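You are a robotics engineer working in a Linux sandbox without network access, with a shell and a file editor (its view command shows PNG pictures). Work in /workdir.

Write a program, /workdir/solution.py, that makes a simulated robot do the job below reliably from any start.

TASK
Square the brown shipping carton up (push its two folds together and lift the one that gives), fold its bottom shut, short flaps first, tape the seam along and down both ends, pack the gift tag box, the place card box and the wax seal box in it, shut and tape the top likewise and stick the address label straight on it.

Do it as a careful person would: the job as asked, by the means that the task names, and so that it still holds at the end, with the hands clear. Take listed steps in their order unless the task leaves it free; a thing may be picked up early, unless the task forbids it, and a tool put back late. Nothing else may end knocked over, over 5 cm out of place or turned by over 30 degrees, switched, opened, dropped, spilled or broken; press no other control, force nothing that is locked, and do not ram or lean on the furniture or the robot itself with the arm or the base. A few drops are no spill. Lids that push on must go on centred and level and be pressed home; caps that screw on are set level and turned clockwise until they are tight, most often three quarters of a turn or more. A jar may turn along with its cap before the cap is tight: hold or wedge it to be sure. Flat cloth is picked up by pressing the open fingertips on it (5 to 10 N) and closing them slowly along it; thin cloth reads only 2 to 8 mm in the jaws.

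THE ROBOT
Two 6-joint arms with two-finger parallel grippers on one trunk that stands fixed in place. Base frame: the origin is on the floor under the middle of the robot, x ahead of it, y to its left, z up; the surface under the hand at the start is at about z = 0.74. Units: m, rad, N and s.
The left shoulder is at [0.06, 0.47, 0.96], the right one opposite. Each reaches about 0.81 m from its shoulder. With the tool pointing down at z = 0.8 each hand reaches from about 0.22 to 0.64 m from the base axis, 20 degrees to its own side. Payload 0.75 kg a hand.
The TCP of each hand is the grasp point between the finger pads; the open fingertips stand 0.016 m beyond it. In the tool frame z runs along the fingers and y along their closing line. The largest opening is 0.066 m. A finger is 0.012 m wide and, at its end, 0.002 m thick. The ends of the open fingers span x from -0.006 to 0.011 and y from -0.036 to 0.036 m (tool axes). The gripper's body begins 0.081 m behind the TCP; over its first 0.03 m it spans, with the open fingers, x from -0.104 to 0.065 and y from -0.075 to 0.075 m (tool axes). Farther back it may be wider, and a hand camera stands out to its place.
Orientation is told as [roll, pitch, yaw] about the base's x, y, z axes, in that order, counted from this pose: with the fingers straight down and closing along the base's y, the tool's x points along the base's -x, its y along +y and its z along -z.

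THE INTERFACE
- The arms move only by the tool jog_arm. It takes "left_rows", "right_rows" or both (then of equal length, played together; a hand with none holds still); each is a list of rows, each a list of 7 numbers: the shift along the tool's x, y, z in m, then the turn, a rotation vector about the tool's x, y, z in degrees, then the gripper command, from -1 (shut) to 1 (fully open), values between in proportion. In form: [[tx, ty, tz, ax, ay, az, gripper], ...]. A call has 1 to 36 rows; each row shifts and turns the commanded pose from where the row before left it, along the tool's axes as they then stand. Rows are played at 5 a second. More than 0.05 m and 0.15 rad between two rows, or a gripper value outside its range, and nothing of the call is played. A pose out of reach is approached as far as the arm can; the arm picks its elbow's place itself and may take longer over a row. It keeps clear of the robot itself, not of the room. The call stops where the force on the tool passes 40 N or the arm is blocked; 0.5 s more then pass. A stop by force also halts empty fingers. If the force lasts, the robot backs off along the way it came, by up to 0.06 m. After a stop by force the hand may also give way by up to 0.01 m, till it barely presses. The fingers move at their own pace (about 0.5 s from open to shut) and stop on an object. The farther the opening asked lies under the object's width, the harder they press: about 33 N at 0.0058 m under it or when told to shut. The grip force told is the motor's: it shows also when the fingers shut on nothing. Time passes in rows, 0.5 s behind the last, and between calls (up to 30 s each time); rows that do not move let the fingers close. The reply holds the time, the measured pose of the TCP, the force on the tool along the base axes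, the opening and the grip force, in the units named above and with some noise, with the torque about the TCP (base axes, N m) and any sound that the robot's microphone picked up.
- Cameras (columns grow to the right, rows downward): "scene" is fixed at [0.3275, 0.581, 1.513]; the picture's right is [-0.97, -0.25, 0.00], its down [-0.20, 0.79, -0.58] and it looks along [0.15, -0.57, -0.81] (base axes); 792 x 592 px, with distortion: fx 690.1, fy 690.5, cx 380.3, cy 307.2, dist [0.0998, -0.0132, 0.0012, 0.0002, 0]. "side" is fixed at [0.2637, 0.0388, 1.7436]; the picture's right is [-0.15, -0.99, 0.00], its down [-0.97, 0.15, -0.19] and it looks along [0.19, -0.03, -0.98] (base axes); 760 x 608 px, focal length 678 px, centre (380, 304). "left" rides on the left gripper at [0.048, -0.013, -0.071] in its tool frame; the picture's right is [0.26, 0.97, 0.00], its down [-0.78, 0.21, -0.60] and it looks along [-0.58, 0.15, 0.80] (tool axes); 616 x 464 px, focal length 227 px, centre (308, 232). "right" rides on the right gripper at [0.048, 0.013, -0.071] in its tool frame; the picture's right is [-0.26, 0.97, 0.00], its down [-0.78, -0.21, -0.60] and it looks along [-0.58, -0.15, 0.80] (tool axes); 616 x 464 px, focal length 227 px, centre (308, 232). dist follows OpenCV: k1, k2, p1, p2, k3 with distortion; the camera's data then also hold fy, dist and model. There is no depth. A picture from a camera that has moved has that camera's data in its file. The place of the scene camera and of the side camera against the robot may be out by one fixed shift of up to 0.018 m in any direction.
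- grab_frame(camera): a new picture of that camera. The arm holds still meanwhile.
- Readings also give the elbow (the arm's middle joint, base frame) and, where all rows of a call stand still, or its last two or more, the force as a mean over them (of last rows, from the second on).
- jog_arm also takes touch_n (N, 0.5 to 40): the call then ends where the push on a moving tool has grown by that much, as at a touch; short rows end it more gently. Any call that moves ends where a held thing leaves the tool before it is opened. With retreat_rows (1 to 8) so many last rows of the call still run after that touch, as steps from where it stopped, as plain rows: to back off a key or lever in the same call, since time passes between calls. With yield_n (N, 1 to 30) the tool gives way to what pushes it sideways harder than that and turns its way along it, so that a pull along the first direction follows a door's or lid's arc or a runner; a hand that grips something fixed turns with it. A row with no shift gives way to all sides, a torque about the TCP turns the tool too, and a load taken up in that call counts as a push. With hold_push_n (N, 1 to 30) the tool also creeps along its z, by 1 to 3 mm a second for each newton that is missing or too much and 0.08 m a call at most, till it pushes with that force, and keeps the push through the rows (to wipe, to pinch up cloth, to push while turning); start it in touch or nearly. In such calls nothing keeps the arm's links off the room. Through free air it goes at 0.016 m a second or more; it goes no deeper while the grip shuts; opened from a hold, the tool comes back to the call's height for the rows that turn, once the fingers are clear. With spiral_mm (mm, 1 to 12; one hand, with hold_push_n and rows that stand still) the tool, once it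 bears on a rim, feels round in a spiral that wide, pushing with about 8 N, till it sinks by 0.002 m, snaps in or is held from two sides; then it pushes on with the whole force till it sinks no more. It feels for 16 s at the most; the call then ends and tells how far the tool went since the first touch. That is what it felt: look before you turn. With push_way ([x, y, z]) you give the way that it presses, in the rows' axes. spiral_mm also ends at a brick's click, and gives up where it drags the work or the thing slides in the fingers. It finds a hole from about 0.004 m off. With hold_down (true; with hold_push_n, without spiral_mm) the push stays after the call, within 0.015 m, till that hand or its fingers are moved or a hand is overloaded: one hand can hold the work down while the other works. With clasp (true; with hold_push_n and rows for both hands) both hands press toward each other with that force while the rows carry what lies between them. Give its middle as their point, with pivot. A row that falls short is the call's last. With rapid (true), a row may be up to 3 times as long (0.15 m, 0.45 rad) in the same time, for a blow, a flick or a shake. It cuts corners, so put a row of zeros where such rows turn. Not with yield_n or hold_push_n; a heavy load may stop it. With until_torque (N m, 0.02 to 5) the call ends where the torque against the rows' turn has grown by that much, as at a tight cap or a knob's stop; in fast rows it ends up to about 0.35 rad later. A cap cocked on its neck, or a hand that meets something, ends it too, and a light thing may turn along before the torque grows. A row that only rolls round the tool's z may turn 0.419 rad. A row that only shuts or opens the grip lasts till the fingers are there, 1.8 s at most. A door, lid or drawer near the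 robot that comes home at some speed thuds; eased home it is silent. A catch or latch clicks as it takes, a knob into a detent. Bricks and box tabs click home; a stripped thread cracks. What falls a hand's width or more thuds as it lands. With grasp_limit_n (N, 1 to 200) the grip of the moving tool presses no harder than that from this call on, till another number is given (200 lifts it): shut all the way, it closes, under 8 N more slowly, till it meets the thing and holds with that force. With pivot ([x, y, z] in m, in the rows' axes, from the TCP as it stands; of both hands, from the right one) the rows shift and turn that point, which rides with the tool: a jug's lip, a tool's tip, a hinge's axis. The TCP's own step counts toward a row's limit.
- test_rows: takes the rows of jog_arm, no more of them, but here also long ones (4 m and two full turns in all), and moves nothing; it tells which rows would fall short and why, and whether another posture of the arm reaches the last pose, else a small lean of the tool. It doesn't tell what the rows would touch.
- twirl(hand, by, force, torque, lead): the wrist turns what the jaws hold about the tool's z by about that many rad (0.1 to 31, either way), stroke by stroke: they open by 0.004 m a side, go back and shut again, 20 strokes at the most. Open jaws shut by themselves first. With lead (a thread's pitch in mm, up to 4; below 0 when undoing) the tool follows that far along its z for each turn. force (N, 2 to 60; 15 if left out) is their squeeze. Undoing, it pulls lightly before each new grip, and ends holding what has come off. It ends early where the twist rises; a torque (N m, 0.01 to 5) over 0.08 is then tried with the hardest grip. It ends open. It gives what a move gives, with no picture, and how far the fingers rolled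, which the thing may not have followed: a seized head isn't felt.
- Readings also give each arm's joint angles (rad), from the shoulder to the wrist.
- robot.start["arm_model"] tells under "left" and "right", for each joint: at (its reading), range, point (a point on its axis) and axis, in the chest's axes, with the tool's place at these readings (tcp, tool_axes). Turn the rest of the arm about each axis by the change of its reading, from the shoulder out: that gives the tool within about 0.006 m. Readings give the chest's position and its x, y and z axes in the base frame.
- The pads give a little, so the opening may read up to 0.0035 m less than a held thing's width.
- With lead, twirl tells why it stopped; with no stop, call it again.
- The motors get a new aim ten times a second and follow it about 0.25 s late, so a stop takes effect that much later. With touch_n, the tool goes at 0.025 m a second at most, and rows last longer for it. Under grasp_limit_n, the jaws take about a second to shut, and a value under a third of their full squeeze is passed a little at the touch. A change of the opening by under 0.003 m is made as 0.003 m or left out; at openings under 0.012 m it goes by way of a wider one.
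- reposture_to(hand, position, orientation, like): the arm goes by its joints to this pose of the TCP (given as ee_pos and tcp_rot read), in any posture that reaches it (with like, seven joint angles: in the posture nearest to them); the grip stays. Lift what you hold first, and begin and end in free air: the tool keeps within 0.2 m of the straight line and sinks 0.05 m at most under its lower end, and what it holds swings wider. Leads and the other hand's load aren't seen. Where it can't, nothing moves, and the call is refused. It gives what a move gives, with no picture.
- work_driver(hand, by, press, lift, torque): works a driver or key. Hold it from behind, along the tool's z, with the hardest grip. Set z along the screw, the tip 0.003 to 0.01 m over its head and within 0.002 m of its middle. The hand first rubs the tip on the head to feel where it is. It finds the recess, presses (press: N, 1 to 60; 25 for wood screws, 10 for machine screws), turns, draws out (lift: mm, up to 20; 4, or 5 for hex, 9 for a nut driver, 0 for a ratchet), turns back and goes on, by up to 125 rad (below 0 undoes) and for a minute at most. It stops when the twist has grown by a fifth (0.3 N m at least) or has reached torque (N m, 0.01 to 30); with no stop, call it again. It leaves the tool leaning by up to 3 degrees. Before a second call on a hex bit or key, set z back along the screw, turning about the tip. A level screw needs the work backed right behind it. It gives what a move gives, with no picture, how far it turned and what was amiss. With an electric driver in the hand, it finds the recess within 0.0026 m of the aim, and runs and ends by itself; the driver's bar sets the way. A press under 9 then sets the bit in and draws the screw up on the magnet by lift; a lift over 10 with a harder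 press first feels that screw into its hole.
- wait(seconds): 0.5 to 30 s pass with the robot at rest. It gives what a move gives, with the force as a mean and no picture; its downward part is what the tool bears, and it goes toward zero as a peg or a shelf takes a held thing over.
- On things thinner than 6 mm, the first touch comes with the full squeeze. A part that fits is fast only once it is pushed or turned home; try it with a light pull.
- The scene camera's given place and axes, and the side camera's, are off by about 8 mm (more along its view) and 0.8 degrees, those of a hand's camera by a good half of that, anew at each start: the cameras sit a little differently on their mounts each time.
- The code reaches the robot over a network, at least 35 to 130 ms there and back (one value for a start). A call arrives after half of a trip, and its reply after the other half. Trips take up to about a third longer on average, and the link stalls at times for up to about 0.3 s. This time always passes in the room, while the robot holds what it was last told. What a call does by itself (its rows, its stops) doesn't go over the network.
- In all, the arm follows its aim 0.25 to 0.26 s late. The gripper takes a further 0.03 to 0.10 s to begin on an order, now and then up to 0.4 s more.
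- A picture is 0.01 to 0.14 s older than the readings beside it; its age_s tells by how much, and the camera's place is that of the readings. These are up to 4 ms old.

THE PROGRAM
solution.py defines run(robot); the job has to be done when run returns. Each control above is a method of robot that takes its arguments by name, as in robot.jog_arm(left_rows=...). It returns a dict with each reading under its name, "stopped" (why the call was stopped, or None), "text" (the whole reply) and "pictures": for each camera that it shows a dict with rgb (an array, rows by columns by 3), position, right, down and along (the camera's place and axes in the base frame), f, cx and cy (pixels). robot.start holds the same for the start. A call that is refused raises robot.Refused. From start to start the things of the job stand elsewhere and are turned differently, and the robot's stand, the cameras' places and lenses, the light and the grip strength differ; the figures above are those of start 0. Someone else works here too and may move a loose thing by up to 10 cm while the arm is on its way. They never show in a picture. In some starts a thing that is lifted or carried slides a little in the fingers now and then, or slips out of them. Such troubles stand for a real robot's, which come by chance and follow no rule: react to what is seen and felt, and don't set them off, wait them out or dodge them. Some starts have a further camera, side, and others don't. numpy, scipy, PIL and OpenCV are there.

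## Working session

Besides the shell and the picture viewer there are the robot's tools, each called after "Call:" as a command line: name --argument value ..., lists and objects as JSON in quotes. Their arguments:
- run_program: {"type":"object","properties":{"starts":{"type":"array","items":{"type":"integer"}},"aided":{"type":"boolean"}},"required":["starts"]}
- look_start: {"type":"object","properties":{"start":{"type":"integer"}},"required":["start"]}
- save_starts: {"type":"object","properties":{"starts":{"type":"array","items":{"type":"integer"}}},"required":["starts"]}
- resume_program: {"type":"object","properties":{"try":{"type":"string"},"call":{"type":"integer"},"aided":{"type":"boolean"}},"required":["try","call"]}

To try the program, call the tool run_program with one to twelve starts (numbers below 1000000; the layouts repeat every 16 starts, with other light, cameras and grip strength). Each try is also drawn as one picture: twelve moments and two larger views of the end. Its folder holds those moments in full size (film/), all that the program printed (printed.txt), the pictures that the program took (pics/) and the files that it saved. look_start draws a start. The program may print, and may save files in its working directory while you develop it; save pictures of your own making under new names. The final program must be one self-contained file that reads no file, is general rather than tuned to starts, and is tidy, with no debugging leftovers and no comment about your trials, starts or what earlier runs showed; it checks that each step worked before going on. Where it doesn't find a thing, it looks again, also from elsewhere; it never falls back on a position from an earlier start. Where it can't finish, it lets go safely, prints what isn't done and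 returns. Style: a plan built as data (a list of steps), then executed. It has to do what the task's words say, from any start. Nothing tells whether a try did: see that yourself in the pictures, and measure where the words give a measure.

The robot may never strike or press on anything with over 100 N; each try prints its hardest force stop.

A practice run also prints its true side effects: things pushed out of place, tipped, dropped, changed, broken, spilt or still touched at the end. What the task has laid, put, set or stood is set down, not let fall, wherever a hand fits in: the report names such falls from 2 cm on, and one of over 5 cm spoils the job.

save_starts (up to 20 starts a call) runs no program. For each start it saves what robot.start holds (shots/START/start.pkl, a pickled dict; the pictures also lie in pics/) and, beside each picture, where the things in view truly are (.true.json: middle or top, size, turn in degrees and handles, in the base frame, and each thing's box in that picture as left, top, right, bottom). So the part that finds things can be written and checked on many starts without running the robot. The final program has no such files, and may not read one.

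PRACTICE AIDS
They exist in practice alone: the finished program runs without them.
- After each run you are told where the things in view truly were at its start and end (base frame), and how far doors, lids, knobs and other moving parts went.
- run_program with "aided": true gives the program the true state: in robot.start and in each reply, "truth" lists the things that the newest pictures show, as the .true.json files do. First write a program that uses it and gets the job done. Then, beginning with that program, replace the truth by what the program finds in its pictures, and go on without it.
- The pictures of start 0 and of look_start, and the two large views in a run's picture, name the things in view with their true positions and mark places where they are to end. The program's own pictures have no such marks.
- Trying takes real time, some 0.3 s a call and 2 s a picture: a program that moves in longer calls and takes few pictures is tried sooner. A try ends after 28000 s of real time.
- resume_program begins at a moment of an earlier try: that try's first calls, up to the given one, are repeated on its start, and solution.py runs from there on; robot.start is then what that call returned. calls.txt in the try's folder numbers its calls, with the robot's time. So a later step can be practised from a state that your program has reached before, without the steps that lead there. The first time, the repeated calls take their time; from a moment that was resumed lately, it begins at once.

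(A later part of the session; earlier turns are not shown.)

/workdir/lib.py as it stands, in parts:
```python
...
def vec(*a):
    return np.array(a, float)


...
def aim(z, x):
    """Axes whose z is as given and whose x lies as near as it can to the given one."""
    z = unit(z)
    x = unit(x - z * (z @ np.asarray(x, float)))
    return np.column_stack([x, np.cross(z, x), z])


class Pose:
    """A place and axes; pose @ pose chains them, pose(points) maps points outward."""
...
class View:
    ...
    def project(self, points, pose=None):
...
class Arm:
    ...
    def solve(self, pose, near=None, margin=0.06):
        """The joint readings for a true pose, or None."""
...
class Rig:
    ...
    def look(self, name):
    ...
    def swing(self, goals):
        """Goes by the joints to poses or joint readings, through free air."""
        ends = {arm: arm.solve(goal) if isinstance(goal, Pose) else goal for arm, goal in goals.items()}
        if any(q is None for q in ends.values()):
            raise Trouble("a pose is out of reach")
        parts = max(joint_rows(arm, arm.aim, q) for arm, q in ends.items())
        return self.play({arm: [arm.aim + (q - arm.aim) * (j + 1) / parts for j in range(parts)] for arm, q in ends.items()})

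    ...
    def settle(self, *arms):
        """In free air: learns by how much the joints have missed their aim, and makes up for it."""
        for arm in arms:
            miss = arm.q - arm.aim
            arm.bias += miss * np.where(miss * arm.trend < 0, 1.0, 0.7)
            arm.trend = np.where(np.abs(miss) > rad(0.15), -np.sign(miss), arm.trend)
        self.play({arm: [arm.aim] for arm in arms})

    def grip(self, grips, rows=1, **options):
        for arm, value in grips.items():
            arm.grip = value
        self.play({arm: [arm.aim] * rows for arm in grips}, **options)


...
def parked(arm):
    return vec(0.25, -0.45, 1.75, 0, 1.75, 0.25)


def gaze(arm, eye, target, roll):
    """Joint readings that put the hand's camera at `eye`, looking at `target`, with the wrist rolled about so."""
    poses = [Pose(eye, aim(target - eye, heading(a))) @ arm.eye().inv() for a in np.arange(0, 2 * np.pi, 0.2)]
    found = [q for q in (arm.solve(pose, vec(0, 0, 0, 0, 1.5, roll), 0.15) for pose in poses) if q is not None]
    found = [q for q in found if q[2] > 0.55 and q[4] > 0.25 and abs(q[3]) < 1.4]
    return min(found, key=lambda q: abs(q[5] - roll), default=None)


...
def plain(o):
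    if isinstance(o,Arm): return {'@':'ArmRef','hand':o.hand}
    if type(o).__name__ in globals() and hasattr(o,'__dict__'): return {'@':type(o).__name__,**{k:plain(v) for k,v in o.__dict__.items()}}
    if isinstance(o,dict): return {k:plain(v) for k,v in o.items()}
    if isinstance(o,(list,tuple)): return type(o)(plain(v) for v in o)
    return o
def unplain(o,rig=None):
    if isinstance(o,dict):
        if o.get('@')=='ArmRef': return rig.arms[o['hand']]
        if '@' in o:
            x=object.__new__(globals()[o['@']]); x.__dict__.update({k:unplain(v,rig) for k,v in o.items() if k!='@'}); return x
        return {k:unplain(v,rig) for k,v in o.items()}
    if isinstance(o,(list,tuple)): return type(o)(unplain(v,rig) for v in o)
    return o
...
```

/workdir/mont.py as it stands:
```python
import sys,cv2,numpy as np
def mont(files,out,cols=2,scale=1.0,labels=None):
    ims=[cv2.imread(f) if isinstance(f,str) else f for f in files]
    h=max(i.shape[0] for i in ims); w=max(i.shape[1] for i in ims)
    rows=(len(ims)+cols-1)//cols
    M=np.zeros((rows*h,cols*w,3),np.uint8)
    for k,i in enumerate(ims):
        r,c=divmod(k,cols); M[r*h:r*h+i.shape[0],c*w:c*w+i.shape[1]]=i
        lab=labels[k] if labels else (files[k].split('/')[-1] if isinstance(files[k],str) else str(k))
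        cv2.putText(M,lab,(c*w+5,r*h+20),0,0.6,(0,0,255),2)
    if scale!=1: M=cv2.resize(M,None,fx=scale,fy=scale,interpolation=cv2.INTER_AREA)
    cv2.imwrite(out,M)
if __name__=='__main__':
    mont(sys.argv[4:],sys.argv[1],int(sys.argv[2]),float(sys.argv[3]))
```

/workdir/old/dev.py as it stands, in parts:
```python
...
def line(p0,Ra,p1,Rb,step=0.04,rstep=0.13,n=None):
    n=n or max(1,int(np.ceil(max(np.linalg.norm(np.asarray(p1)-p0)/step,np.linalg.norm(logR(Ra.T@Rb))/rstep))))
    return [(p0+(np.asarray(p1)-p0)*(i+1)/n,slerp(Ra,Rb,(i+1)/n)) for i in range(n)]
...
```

Call:
resume_program --try "017_start15" --call 28 --aided true

```text
start 15: the program ran to its end; ended at 56 s after 22 calls; force stops 0; side effects: order front bottom is still touched; picture: runs/018_start15/film.png
truly, at the start (base frame, m): brown shipping carton middle [0.482, 0.034, 0.742], turned -87.0 degrees; gift tag box middle [0.605, -0.354, 0.764], turned -165.0 degrees; brown shipping carton inside top [0.443, 0.032, 0.818], turned -87.0 degrees; place card box middle [0.462, -0.381, 0.763], turned -165.0 degrees; wax seal box middle [0.513, -0.29, 0.766], turned -165.0 degrees; address label middle [0.383, 0.266, 0.815], turned -103.0 degrees; brown shipping carton left bottom flap middle [0.401, 0.06, 0.748], turned to 0.0 degrees (shut 90.0, open 0.0); brown shipping carton front bottom flap middle [0.399, 0.029, 0.742], turned to 0.0 degrees (shut 90.0, open 0.0); brown shipping carton left wall middle [0.481, 0.064, 0.748], turned to 2.0 degrees (shut 90.0, open 0.0); label feeder middle [0.427, 0.256, 0.777], turned -103.0 degrees; brown shipping carton back bottom flap middle [0.406, -0.12, 0.751], turned to 0.0 degrees (shut 90.0, open 0.0); brown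 shipping carton left top flap middle [0.561, 0.068, 0.748], turned to 0.0 degrees (shut 90.0, open 0.0); brown shipping carton front top flap middle [0.566, 0.038, 0.742], turned to 0.0 degrees (shut 90.0, open 0.0); brown shipping carton back wall middle [0.49, -0.116, 0.751], turned to 178.0 degrees (shut 90.0, open 0.0); brown shipping carton back top flap middle [0.574, -0.112, 0.751], turned to 0.0 degrees (shut 90.0, open 0.0); red tape gun middle [0.58, 0.33, 0.769], turned -90.0 degrees
truly, at the end (base frame, m): brown shipping carton middle [0.489, 0.036, 0.742], turned -88.0 degrees; gift tag box middle [0.605, -0.354, 0.764], turned -165.0 degrees; brown shipping carton inside top [0.45, 0.034, 0.819], turned -88.0 degrees; place card box middle [0.462, -0.381, 0.763], turned -165.0 degrees; wax seal box middle [0.513, -0.29, 0.766], turned -165.0 degrees; address label middle [0.383, 0.266, 0.815], turned -103.0 degrees; brown shipping carton front bottom flap middle [0.406, 0.032, 0.742], turned to -0.4 degrees (shut 90.0, open 0.0); brown shipping carton left bottom flap middle [0.408, 0.062, 0.749], turned to 0.0 degrees (shut 90.0, open 0.0); brown shipping carton right wall middle [0.497, -0.144, 0.745], turned to 2.0 degrees (shut 90.0, open 0.0); brown shipping carton right bottom flap middle [0.417, -0.148, 0.744], turned to -0.4 degrees (shut 90.0, open 0.0); brown shipping carton back bottom flap middle [0.412, -0.118, 0.751], turned to 0.9 degrees (shut 90.0, open 0.0); order board middle [0.525, -0.344, 0.744], turned -165.0 degrees; brown shipping carton left wall middle [0.488, 0.066, 0.748], turned to 2.0 degrees (shut 90.0, open 0.0); brown shipping carton back wall middle [0.496, -0.114, 0.751], turned to 178.0 degrees (shut 90.0, open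 0.0); brown shipping carton right top flap middle [0.577, -0.141, 0.744], turned to 0.1 degrees (shut 90.0, open 0.0); brown shipping carton back top flap middle [0.58, -0.111, 0.751], turned to 0.0 degrees (shut 90.0, open 0.0)
truly, parts that move: brown shipping carton left bottom flap turns from 90 (shut) to 0 (open) degrees: 0 at the start, 0 to 0 on the way, 0 at the end; brown shipping carton front bottom flap turns from 90 (shut) to 0 (open) degrees: 0 at the start, -2.7 to 0 on the way, -0.4 at the end; brown shipping carton left wall turns from 90 (shut) to 0 (open) degrees: 2 at the start, 2 to 24.4 on the way, 2 at the end; brown shipping carton back bottom flap turns from 90 (shut) to 0 (open) degrees: 0 at the start, 0 to 5.3 on the way, 0.9 at the end; brown shipping carton left top flap turns from 90 (shut) to 0 (open) degrees: 0 at the start, 0 to 0 on the way, 0 at the end; brown shipping carton front top flap turns from 90 (shut) to 0 (open) degrees: 0 at the start, 0 to 0.2 on the way, 0.2 at the end; brown shipping carton back wall turns from 90 (shut) to 0 (open) degrees: 178 at the start, 155.6 to 178 on the way, 178 at the end; brown shipping carton back top flap turns from 90 (shut) to 0 (open) degrees: 0 at the start, 0 to 0 on the way, 0 at the end
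```

```bash
cd /workdir; ./last
```

```text
## runs/018_start15
[31 t=38.9] above l tip[0.354 0.001 0.758] e[-0.5 -0.5 -0.1] r[-0.1 -0.3 -0.3] F[0.  0.  2.6] gap0.0
[31 t=38.9] above r tip[ 0.471 -0.233  0.758] e[-0.2  1.6 -1. ] r[ 0.4 -0.2  0.2] F[2.6 1.1 4.6] gap0.0
[32 t=39.9] down l tip[0.353 0.002 0.747] e[-0.8 -0.2  0.1] r[ 0.1  0.  -0.4] F[-0.6  1.7  3.7] gap0.0
[32 t=39.9] down r tip[ 0.47  -0.233  0.743] e[-1.1  0.7  0.1] r[ 0.2 -0.1  0.2] F[-2.1 -0.7  9.3] gap0.0
     [0.443, 0.032, 0.818] -87.0 backB=0 backT=0 backW=178 frontB=0 frontT=0 leftB=0 leftT=0 leftW=2
[34 t=41.5] wedge l tip[0.369 0.003 0.747] e[-0.8  0.2  0.4] r[ 0.2  0.2 -0.1] F[-5.1 10.   2.7] gap0.0
0.7484338819534839 -0.11477552970161642
     [0.447, 0.033, 0.818] -89.0 backB=0 backT=0 backW=178 frontB=0 frontT=0 leftB=0 leftT=0 leftW=2
[35 t=42.3] press l tip[0.371 0.003 0.744] e[0.5 0.2 0.6] r[0.1 0.1 0. ] F[-5.9 10.4 13.3] gap0.0
0.7455605017703463 -0.11347033149786821
     [0.448, 0.033, 0.819] -89.0 backB=0 backT=0 backW=178 frontB=-0 frontT=0 leftB=0 leftT=0 leftW=2
[38 t=43.7] lift2 l tip[0.371 0.003 0.744] e[0.7 0.  0.5] r[0.1 0.1 0. ] F[-7.   9.6 13.3] gap0.0
[38 t=43.7] lift2 r tip[ 0.472 -0.229  0.743] e[ 1.4 -2.7  1.3] r[-0.  -0.1 -0.2] F[-7.8 -8.5 10.2] gap0.0
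    2.0 [0.448, 0.033, 0.819] -89.0 backB=0 backT=0 backW=178 frontB=-0 frontT=0 leftB=0 leftT=0 leftW=2
[39 t=44.9] lift6 l tip[0.371 0.003 0.744] e[1.  0.1 0.6] r[0.1 0.1 0.2] F[-5.5 11.5 12.7] gap0.0
[39 t=44.9] lift6 r tip[ 0.471 -0.228  0.75 ] e[ 0.7 -2.3 -1.6] r[0.  0.  0.2] F[ 8.9  0.5 -7.1] gap0.0
    5.1 [0.448, 0.033, 0.819] -88.0 backB=0 backT=0 backW=175 frontB=-0 frontT=0 leftB=0 leftT=0 leftW=5
[40 t=46.5] lift12 l tip[0.371 0.003 0.744] e[1.1 0.2 0.5] r[0.1 0.1 0.3] F[-6.1  9.6 13.3] gap0.0
[40 t=46.5] lift12 r tip[ 0.471 -0.225  0.765] e[ 0.8 -2.4 -1.9] r[0.  0.2 0.2] F[11.6  1.5 -6.8] gap0.0
    10.9 [0.448, 0.033, 0.819] -88.0 backB=0 backT=0 backW=169 frontB=-0 frontT=0 leftB=0 leftT=0 leftW=11
[44 t=48.7] lift20 l tip[0.371 0.003 0.744] e[1.4 0.  0.5] r[-0.   0.   0.4] F[-5.1  8.8 12.9] gap0.0
[44 t=48.7] lift20 r tip[ 0.471 -0.219  0.783] e[ 0.6 -2.7 -2.7] r[0.  0.4 0.1] F[ 9.9 -0.4 -6.3] gap0.0
    18.7 [0.448, 0.033, 0.819] -88.0 backB=0 backT=0 backW=161 frontB=-0 frontT=0 leftB=0 leftT=0 leftW=19
[45 t=50.5] lift30 l tip[0.371 0.002 0.744] e[ 1.1 -0.3  0.3] r[-0.   0.1  0.3] F[-6.9  8.7 11.1] gap0.0
[45 t=50.5] lift30 r tip[ 0.472 -0.212  0.803] e[ 2.8 -7.  -5.7] r[-0.2  0.1 -0.4] F[ 12.3   0.4 -11.2] gap0.0
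    24.4 [0.447, 0.034, 0.824] -88.0 backB=5 backT=0 backW=156 frontB=-3 frontT=0 leftB=0 leftT=0 leftW=24
== checkpoint sq call 48 t=50.5
[49 t=52.1] off r tip[ 0.471 -0.235  0.808] e[ 0.  -0.1 -1. ] r[-0.2 -0.   0.4] F[ 9.   3.8 -6. ] gap0.0
    2.0 [0.45, 0.034, 0.819] -88.0 backB=1 backT=0 backW=178 frontB=-0 frontT=0 leftB=0 leftW=2 rightB=-0 rightW=2
    2.0 [0.45, 0.034, 0.819] -88.0 backB=1 backT=0 backW=178 frontB=-0 frontT=0 leftB=0 leftW=2 rightB=-0 rightW=2
033_side.png 036_left.png 037_side.png 041_left.png 042_scene.png 043_side.png 046_left.png 047_scene.png 048_side.png 
```

```bash
cd /workdir
cat > e.py <<'EOF'
RESUME='/workdir/runs/017_start15/ck_cal.pkl'
def main(rig):
    L,R=rig.left,rig.right
    out=[]
    L.grip=-1
    for x in (vec(1,0,0),vec(0,0,1)):
        g=Pose(vec(0.42,0.0,1.15),aim(vec(0,-1,0),x))
        q=L.solve(g)
        if q is None: g=Pose(g.p,aim(vec(0,-1,0),-x)); print('flipped')
        rig.swing({L:g}); rig.settle(L); v=rig.look('side'); out.append((v,L.pose))
    L.grip=1; rig.grip({L:1},2); v=rig.look('side'); out.append((v,L.pose))
    rig.swing({L:parked(L)})
    G=vec(0.585,0.33,0.77)
    for eye,t,roll in ((G+vec(-0.03,0,0.22),G,0),(G+vec(-0.05,-0.12,0.11),G+vec(-0.04,-0.125,0),0),(G+vec(-0.09,0.08,0.12),G+vec(-0.02,0.06,0),0),(G+vec(-0.1,-0.2,0.09),G+vec(-0.04,-0.12,0),0)):
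        q=gaze(L,eye,t,roll)
        if q is None: print('no'); continue
        rig.swing({L:q}); out.append((rig.look('left'),L.pose))
    rig.swing({L:parked(L)}); out.append((rig.look('side'),L.pose)); out.append((rig.look('scene'),L.pose))
    pickle.dump(plain(out),open('views.pkl','wb')); print(TRUTH['red_tape_gun'])
EOF
./mk e.py
```

```text
(no output)
```

Call:
resume_program --try "017_start15" --call 28 --aided true

```text
start 15: the program ran to its end; ended at 64 s after 20 calls; force stops 0; side effects: none; picture: runs/019_start15/film.png
truly, at the start (base frame, m): brown shipping carton middle [0.482, 0.034, 0.742], turned -87.0 degrees; gift tag box middle [0.605, -0.354, 0.764], turned -165.0 degrees; brown shipping carton inside top [0.443, 0.032, 0.818], turned -87.0 degrees; place card box middle [0.462, -0.381, 0.763], turned -165.0 degrees; wax seal box middle [0.513, -0.29, 0.766], turned -165.0 degrees; address label middle [0.383, 0.266, 0.815], turned -103.0 degrees; brown shipping carton left bottom flap middle [0.401, 0.06, 0.748], turned to 0.0 degrees (shut 90.0, open 0.0); brown shipping carton front bottom flap middle [0.399, 0.029, 0.742], turned to 0.0 degrees (shut 90.0, open 0.0); brown shipping carton left wall middle [0.481, 0.064, 0.748], turned to 2.0 degrees (shut 90.0, open 0.0); label feeder middle [0.427, 0.256, 0.777], turned -103.0 degrees; brown shipping carton back bottom flap middle [0.406, -0.12, 0.751], turned to 0.0 degrees (shut 90.0, open 0.0); brown shipping carton left top flap middle [0.561, 0.068, 0.748], turned to 0.0 degrees (shut 90.0, open 0.0); brown shipping carton front top flap middle [0.566, 0.038, 0.742], turned to 0.0 degrees (shut 90.0, open 0.0); brown shipping carton back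 wall middle [0.49, -0.116, 0.751], turned to 178.0 degrees (shut 90.0, open 0.0); brown shipping carton back top flap middle [0.574, -0.112, 0.751], turned to 0.0 degrees (shut 90.0, open 0.0); red tape gun middle [0.58, 0.33, 0.769], turned -90.0 degrees
truly, at the end (base frame, m): brown shipping carton middle [0.482, 0.034, 0.742], turned -87.0 degrees; gift tag box middle [0.605, -0.354, 0.764], turned -165.0 degrees; brown shipping carton inside top [0.443, 0.032, 0.818], turned -87.0 degrees; place card box middle [0.462, -0.381, 0.763], turned -165.0 degrees; wax seal box middle [0.513, -0.29, 0.766], turned -165.0 degrees; address label middle [0.383, 0.266, 0.815], turned -103.0 degrees; label feeder middle [0.427, 0.256, 0.777], turned -103.0 degrees
truly, parts that move: brown shipping carton left bottom flap turns from 90 (shut) to 0 (open) degrees: 0 at the start, 0 to 0 on the way, 0 at the end; brown shipping carton front bottom flap turns from 90 (shut) to 0 (open) degrees: 0 at the start, 0 to 0 on the way, 0 at the end; brown shipping carton left wall turns from 90 (shut) to 0 (open) degrees: 2 at the start, 2 to 2 on the way, 2 at the end; brown shipping carton back bottom flap turns from 90 (shut) to 0 (open) degrees: 0 at the start, 0 to 0 on the way, 0 at the end; brown shipping carton left top flap turns from 90 (shut) to 0 (open) degrees: 0 at the start, 0 to 0 on the way, 0 at the end; brown shipping carton front top flap turns from 90 (shut) to 0 (open) degrees: 0 at the start, 0 to 0 on the way, 0 at the end; brown shipping carton back wall turns from 90 (shut) to 0 (open) degrees: 178 at the start, 178 to 178 on the way, 178 at the end; brown shipping carton back top flap turns from 90 (shut) to 0 (open) degrees: 0 at the start, 0 to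 0 on the way, 0 at the end
```

```bash
cd /workdir; ./last; cat >> src/z_dev.py <<'EOF'
def ortho(view,origin,a,b,ra,rb,k=3000,grid=0.01):
    A=np.arange(ra[0],ra[1],1/k); B=np.arange(rb[1],rb[0],-1/k)
    P=origin+A[None,:,None]*a+B[:,None,None]*b
    uv=view.project(P).astype(np.float32); im=cv2.remap(np.ascontiguousarray(view.rgb[...,::-1]),uv[...,0],uv[...,1],cv2.INTER_CUBIC)
    if grid:
        ov=im.copy()
        for t in np.arange(np.ceil(ra[0]/grid),ra[1]/grid):
            x=int((t*grid-ra[0])*k); cv2.line(ov,(x,0),(x,im.shape[0]),(255,0,0) if t%5 else (0,0,255),1)
            if t%2==0: cv2.putText(im,f'{t*grid*1000:.0f}',(x-12,12),0,0.4,(0,0,255)); cv2.putText(ov,f'{t*grid*1000:.0f}',(x-12,12),0,0.4,(0,0,255))
        for t in np.arange(np.ceil(rb[0]/grid),rb[1]/grid):
            y=int((rb[1]-t*grid)*k); cv2.line(ov,(0,y),(im.shape[1],y),(255,0,0) if t%5 else (0,0,255),1)
            if t%2==0: cv2.putText(im,f'{t*grid*1000:.0f}',(0,y+4),0,0.4,(0,0,255)); cv2.putText(ov,f'{t*grid*1000:.0f}',(0,y+4),0,0.4,(0,0,255))
        im=cv2.addWeighted(im,0.7,ov,0.3,0)
    return im
EOF
./mk e.py; cat > t.py <<'EOF'
from lib import *
import glob
d=sorted(glob.glob('runs/*'))[-1]
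out=unplain(pickle.load(open(d+'/views.pkl','rb')))
ims=[]
for (v,p),ax in zip(out[:3],(0,1,1)):
    v.rgb=(255*(v.rgb/255.)**0.6).astype(np.uint8)
    ims.append(ortho(v,p.p,p.R[:,ax],p.R[:,2],(-0.125,0.095) if ax==0 else (-0.09,0.09),(-0.22,0.03)))
cv2.imwrite('v/a.png',np.hstack(ims))
EOF
python3 t.py
```

```text
## runs/019_start15
{'name': 'red tape gun', 'centre': [0.582, 0.321, 0.769], 'size': [0.307, 0.125, 0.058], 'yaw': -79.0, 'tilt': 0, 'foot_top_z': [0.74, 0.798], 'handles': [[0.546, 0.41, 0.769]], 'call': 45}
031_side.png 034_side.png 036_side.png 039_left.png 041_left.png 043_left.png 045_left.png 047_side.png 048_scene.png 
```

View /workdir/v/a.png

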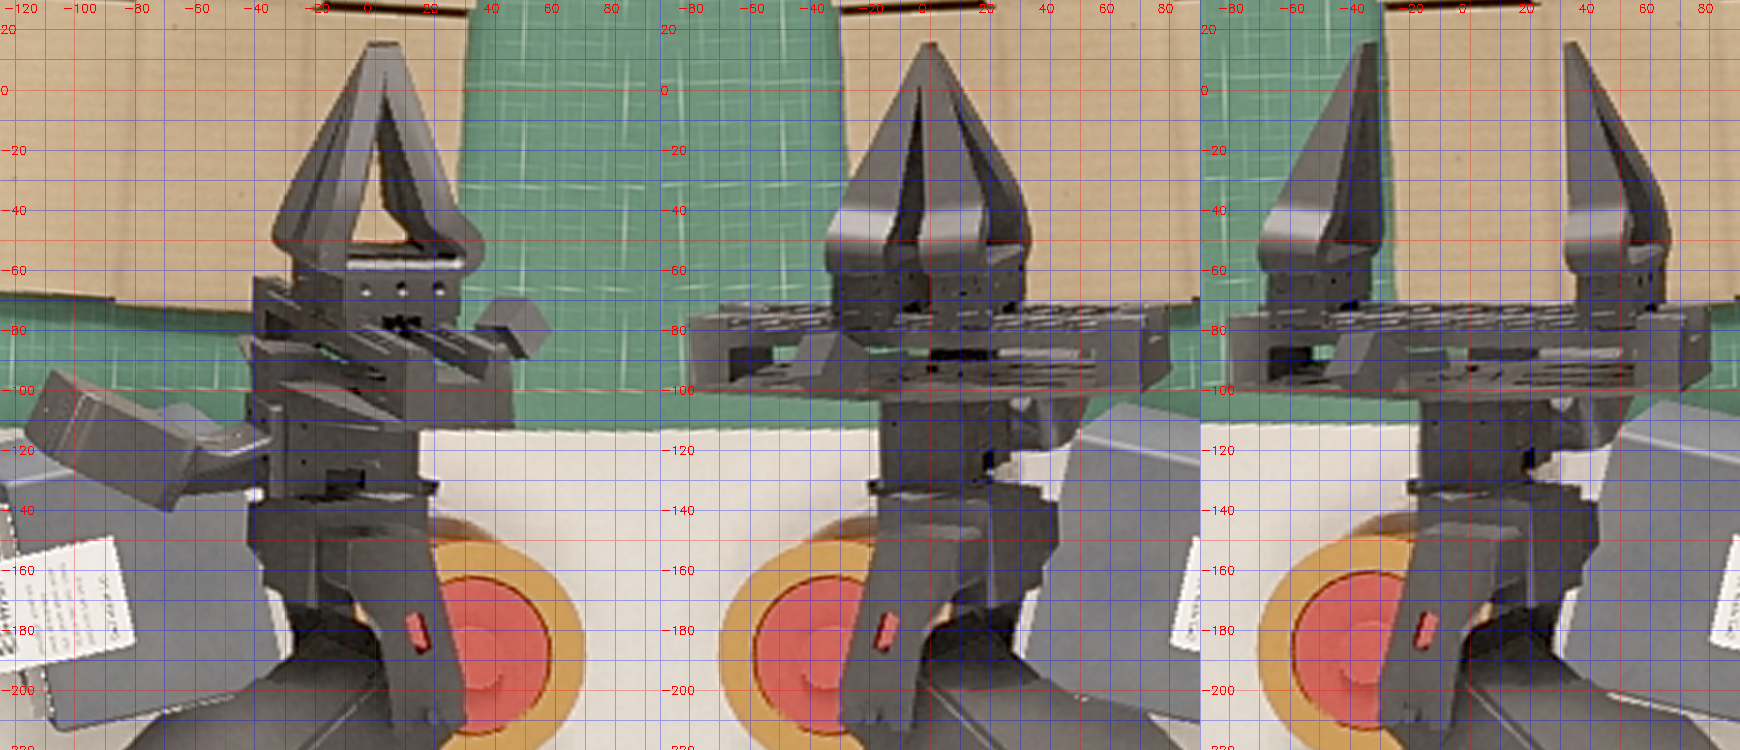

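```bash
cd /workdir
cat > t.py <<'EOF'
from lib import *
import glob
from mont import mont
d='runs/019_start15'
out=unplain(pickle.load(open(d+'/views.pkl','rb')))
ims=[v.rgb[...,::-1] for v,p in out[3:7]]
cv2.imwrite('v/b.png',cv2.resize(np.vstack([np.hstack(ims[:2]),np.hstack(ims[2:])]),None,fx=1.4,fy=1.4,interpolation=cv2.INTER_CUBIC))
EOF
python3 t.py
```

```text
(no output)
```

View /workdir/v/b.png

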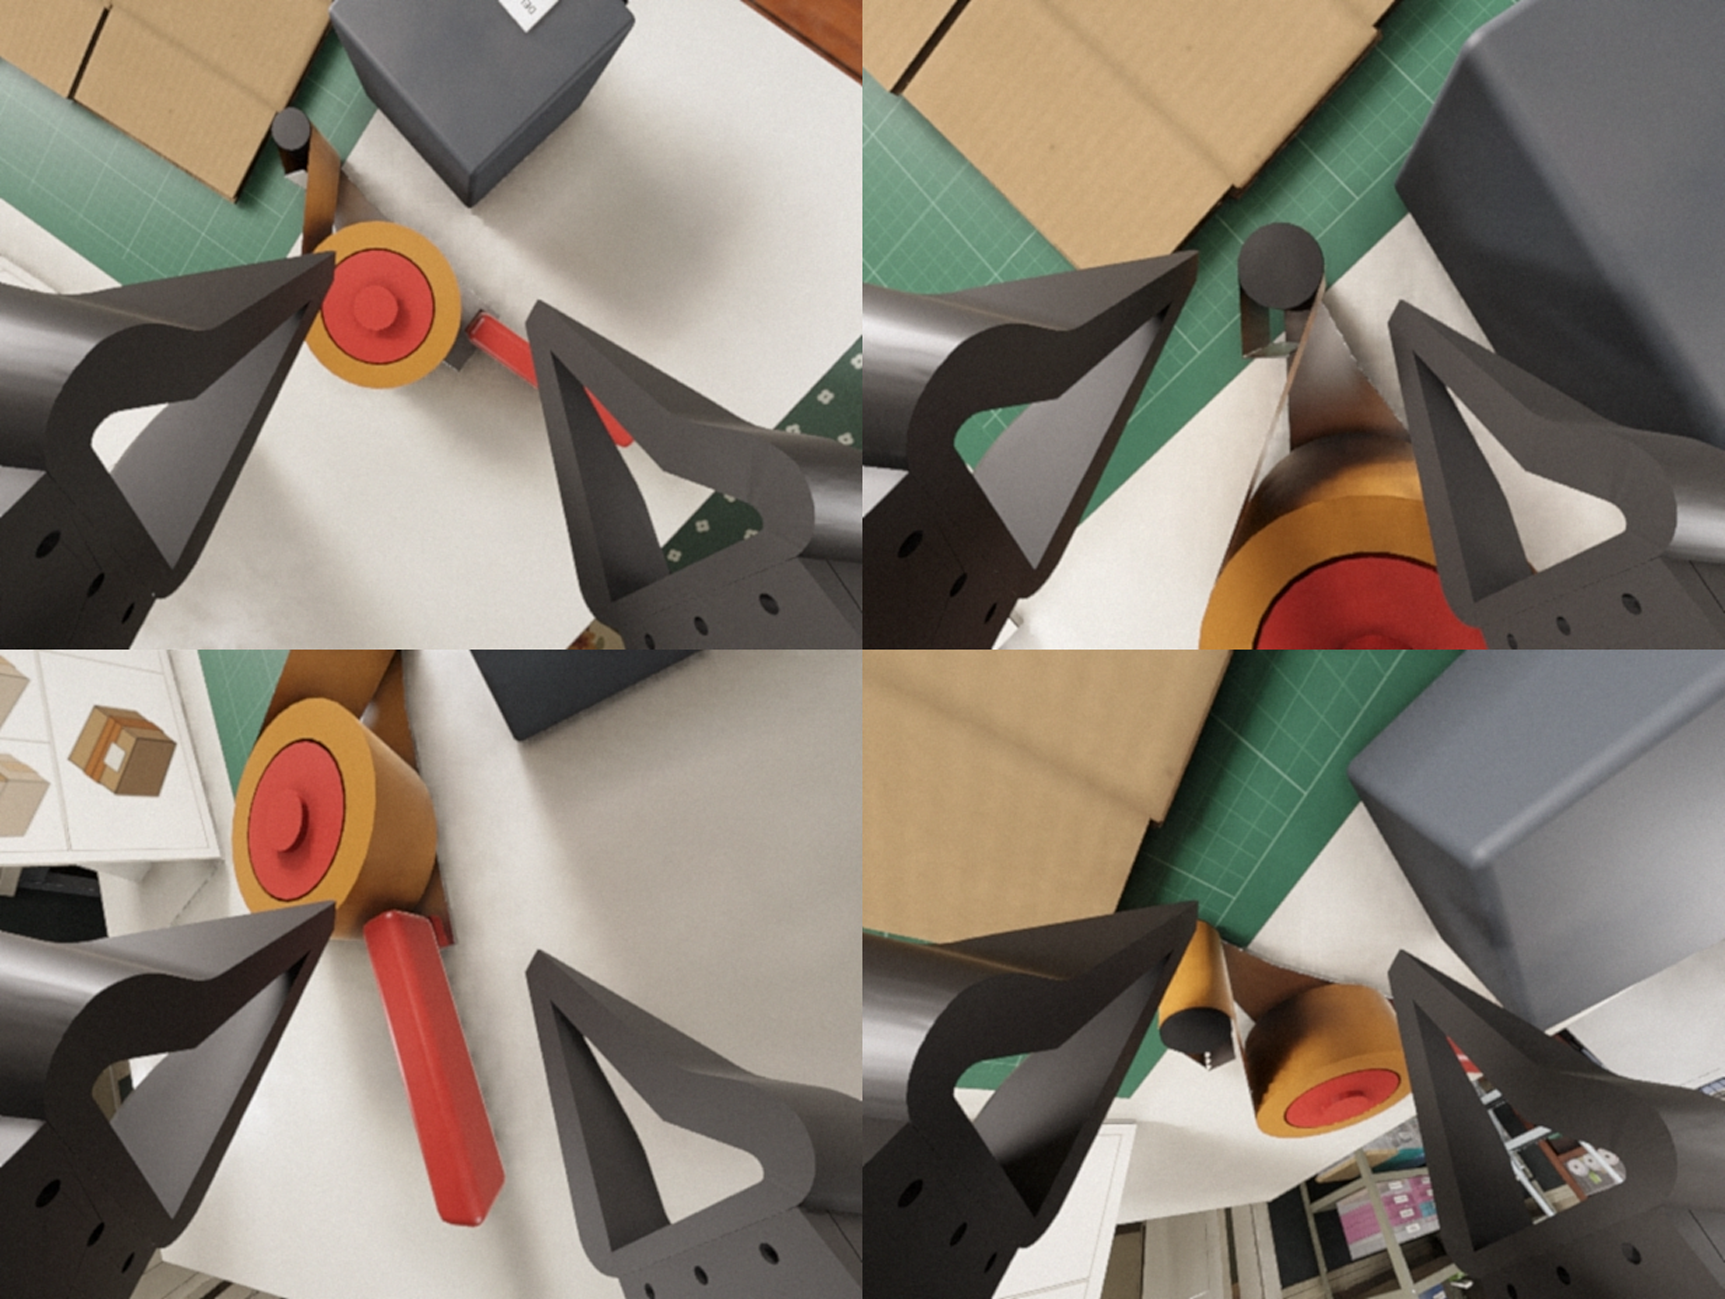

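```bash
cd /workdir; ls; wc -l src/*.py; cat e.py
```

```text
__pycache__
calib.pkl
e.py
fitarm.py
last
lib.py
mk
mont.py
old
pics
runs
shots
solution.py
src
start0
t.py
v
  130 src/a_geo.py
  176 src/b_vis.py
  259 src/c_rig.py
  155 src/d_models.py
   93 src/z_dev.py
  813 total
RESUME='/workdir/runs/017_start15/ck_cal.pkl'
def main(rig):
    L,R=rig.left,rig.right
    out=[]
    L.grip=-1
    for x in (vec(1,0,0),vec(0,0,1)):
        g=Pose(vec(0.42,0.0,1.15),aim(vec(0,-1,0),x))
        q=L.solve(g)
        if q is None: g=Pose(g.p,aim(vec(0,-1,0),-x)); print('flipped')
        rig.swing({L:g}); rig.settle(L); v=rig.look('side'); out.append((v,L.pose))
    L.grip=1; rig.grip({L:1},2); v=rig.look('side'); out.append((v,L.pose))
    rig.swing({L:parked(L)})
    G=vec(0.585,0.33,0.77)
    for eye,t,roll in ((G+vec(-0.03,0,0.22),G,0),(G+vec(-0.05,-0.12,0.11),G+vec(-0.04,-0.125,0),0),(G+vec(-0.09,0.08,0.12),G+vec(-0.02,0.06,0),0),(G+vec(-0.1,-0.2,0.09),G+vec(-0.04,-0.12,0),0)):
        q=gaze(L,eye,t,roll)
        if q is None: print('no'); continue
        rig.swing({L:q}); out.append((rig.look('left'),L.pose))
    rig.swing({L:parked(L)}); out.append((rig.look('side'),L.pose)); out.append((rig.look('scene'),L.pose))
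    pickle.dump(plain(out),open('views.pkl','wb')); print(TRUTH['red_tape_gun'])
```

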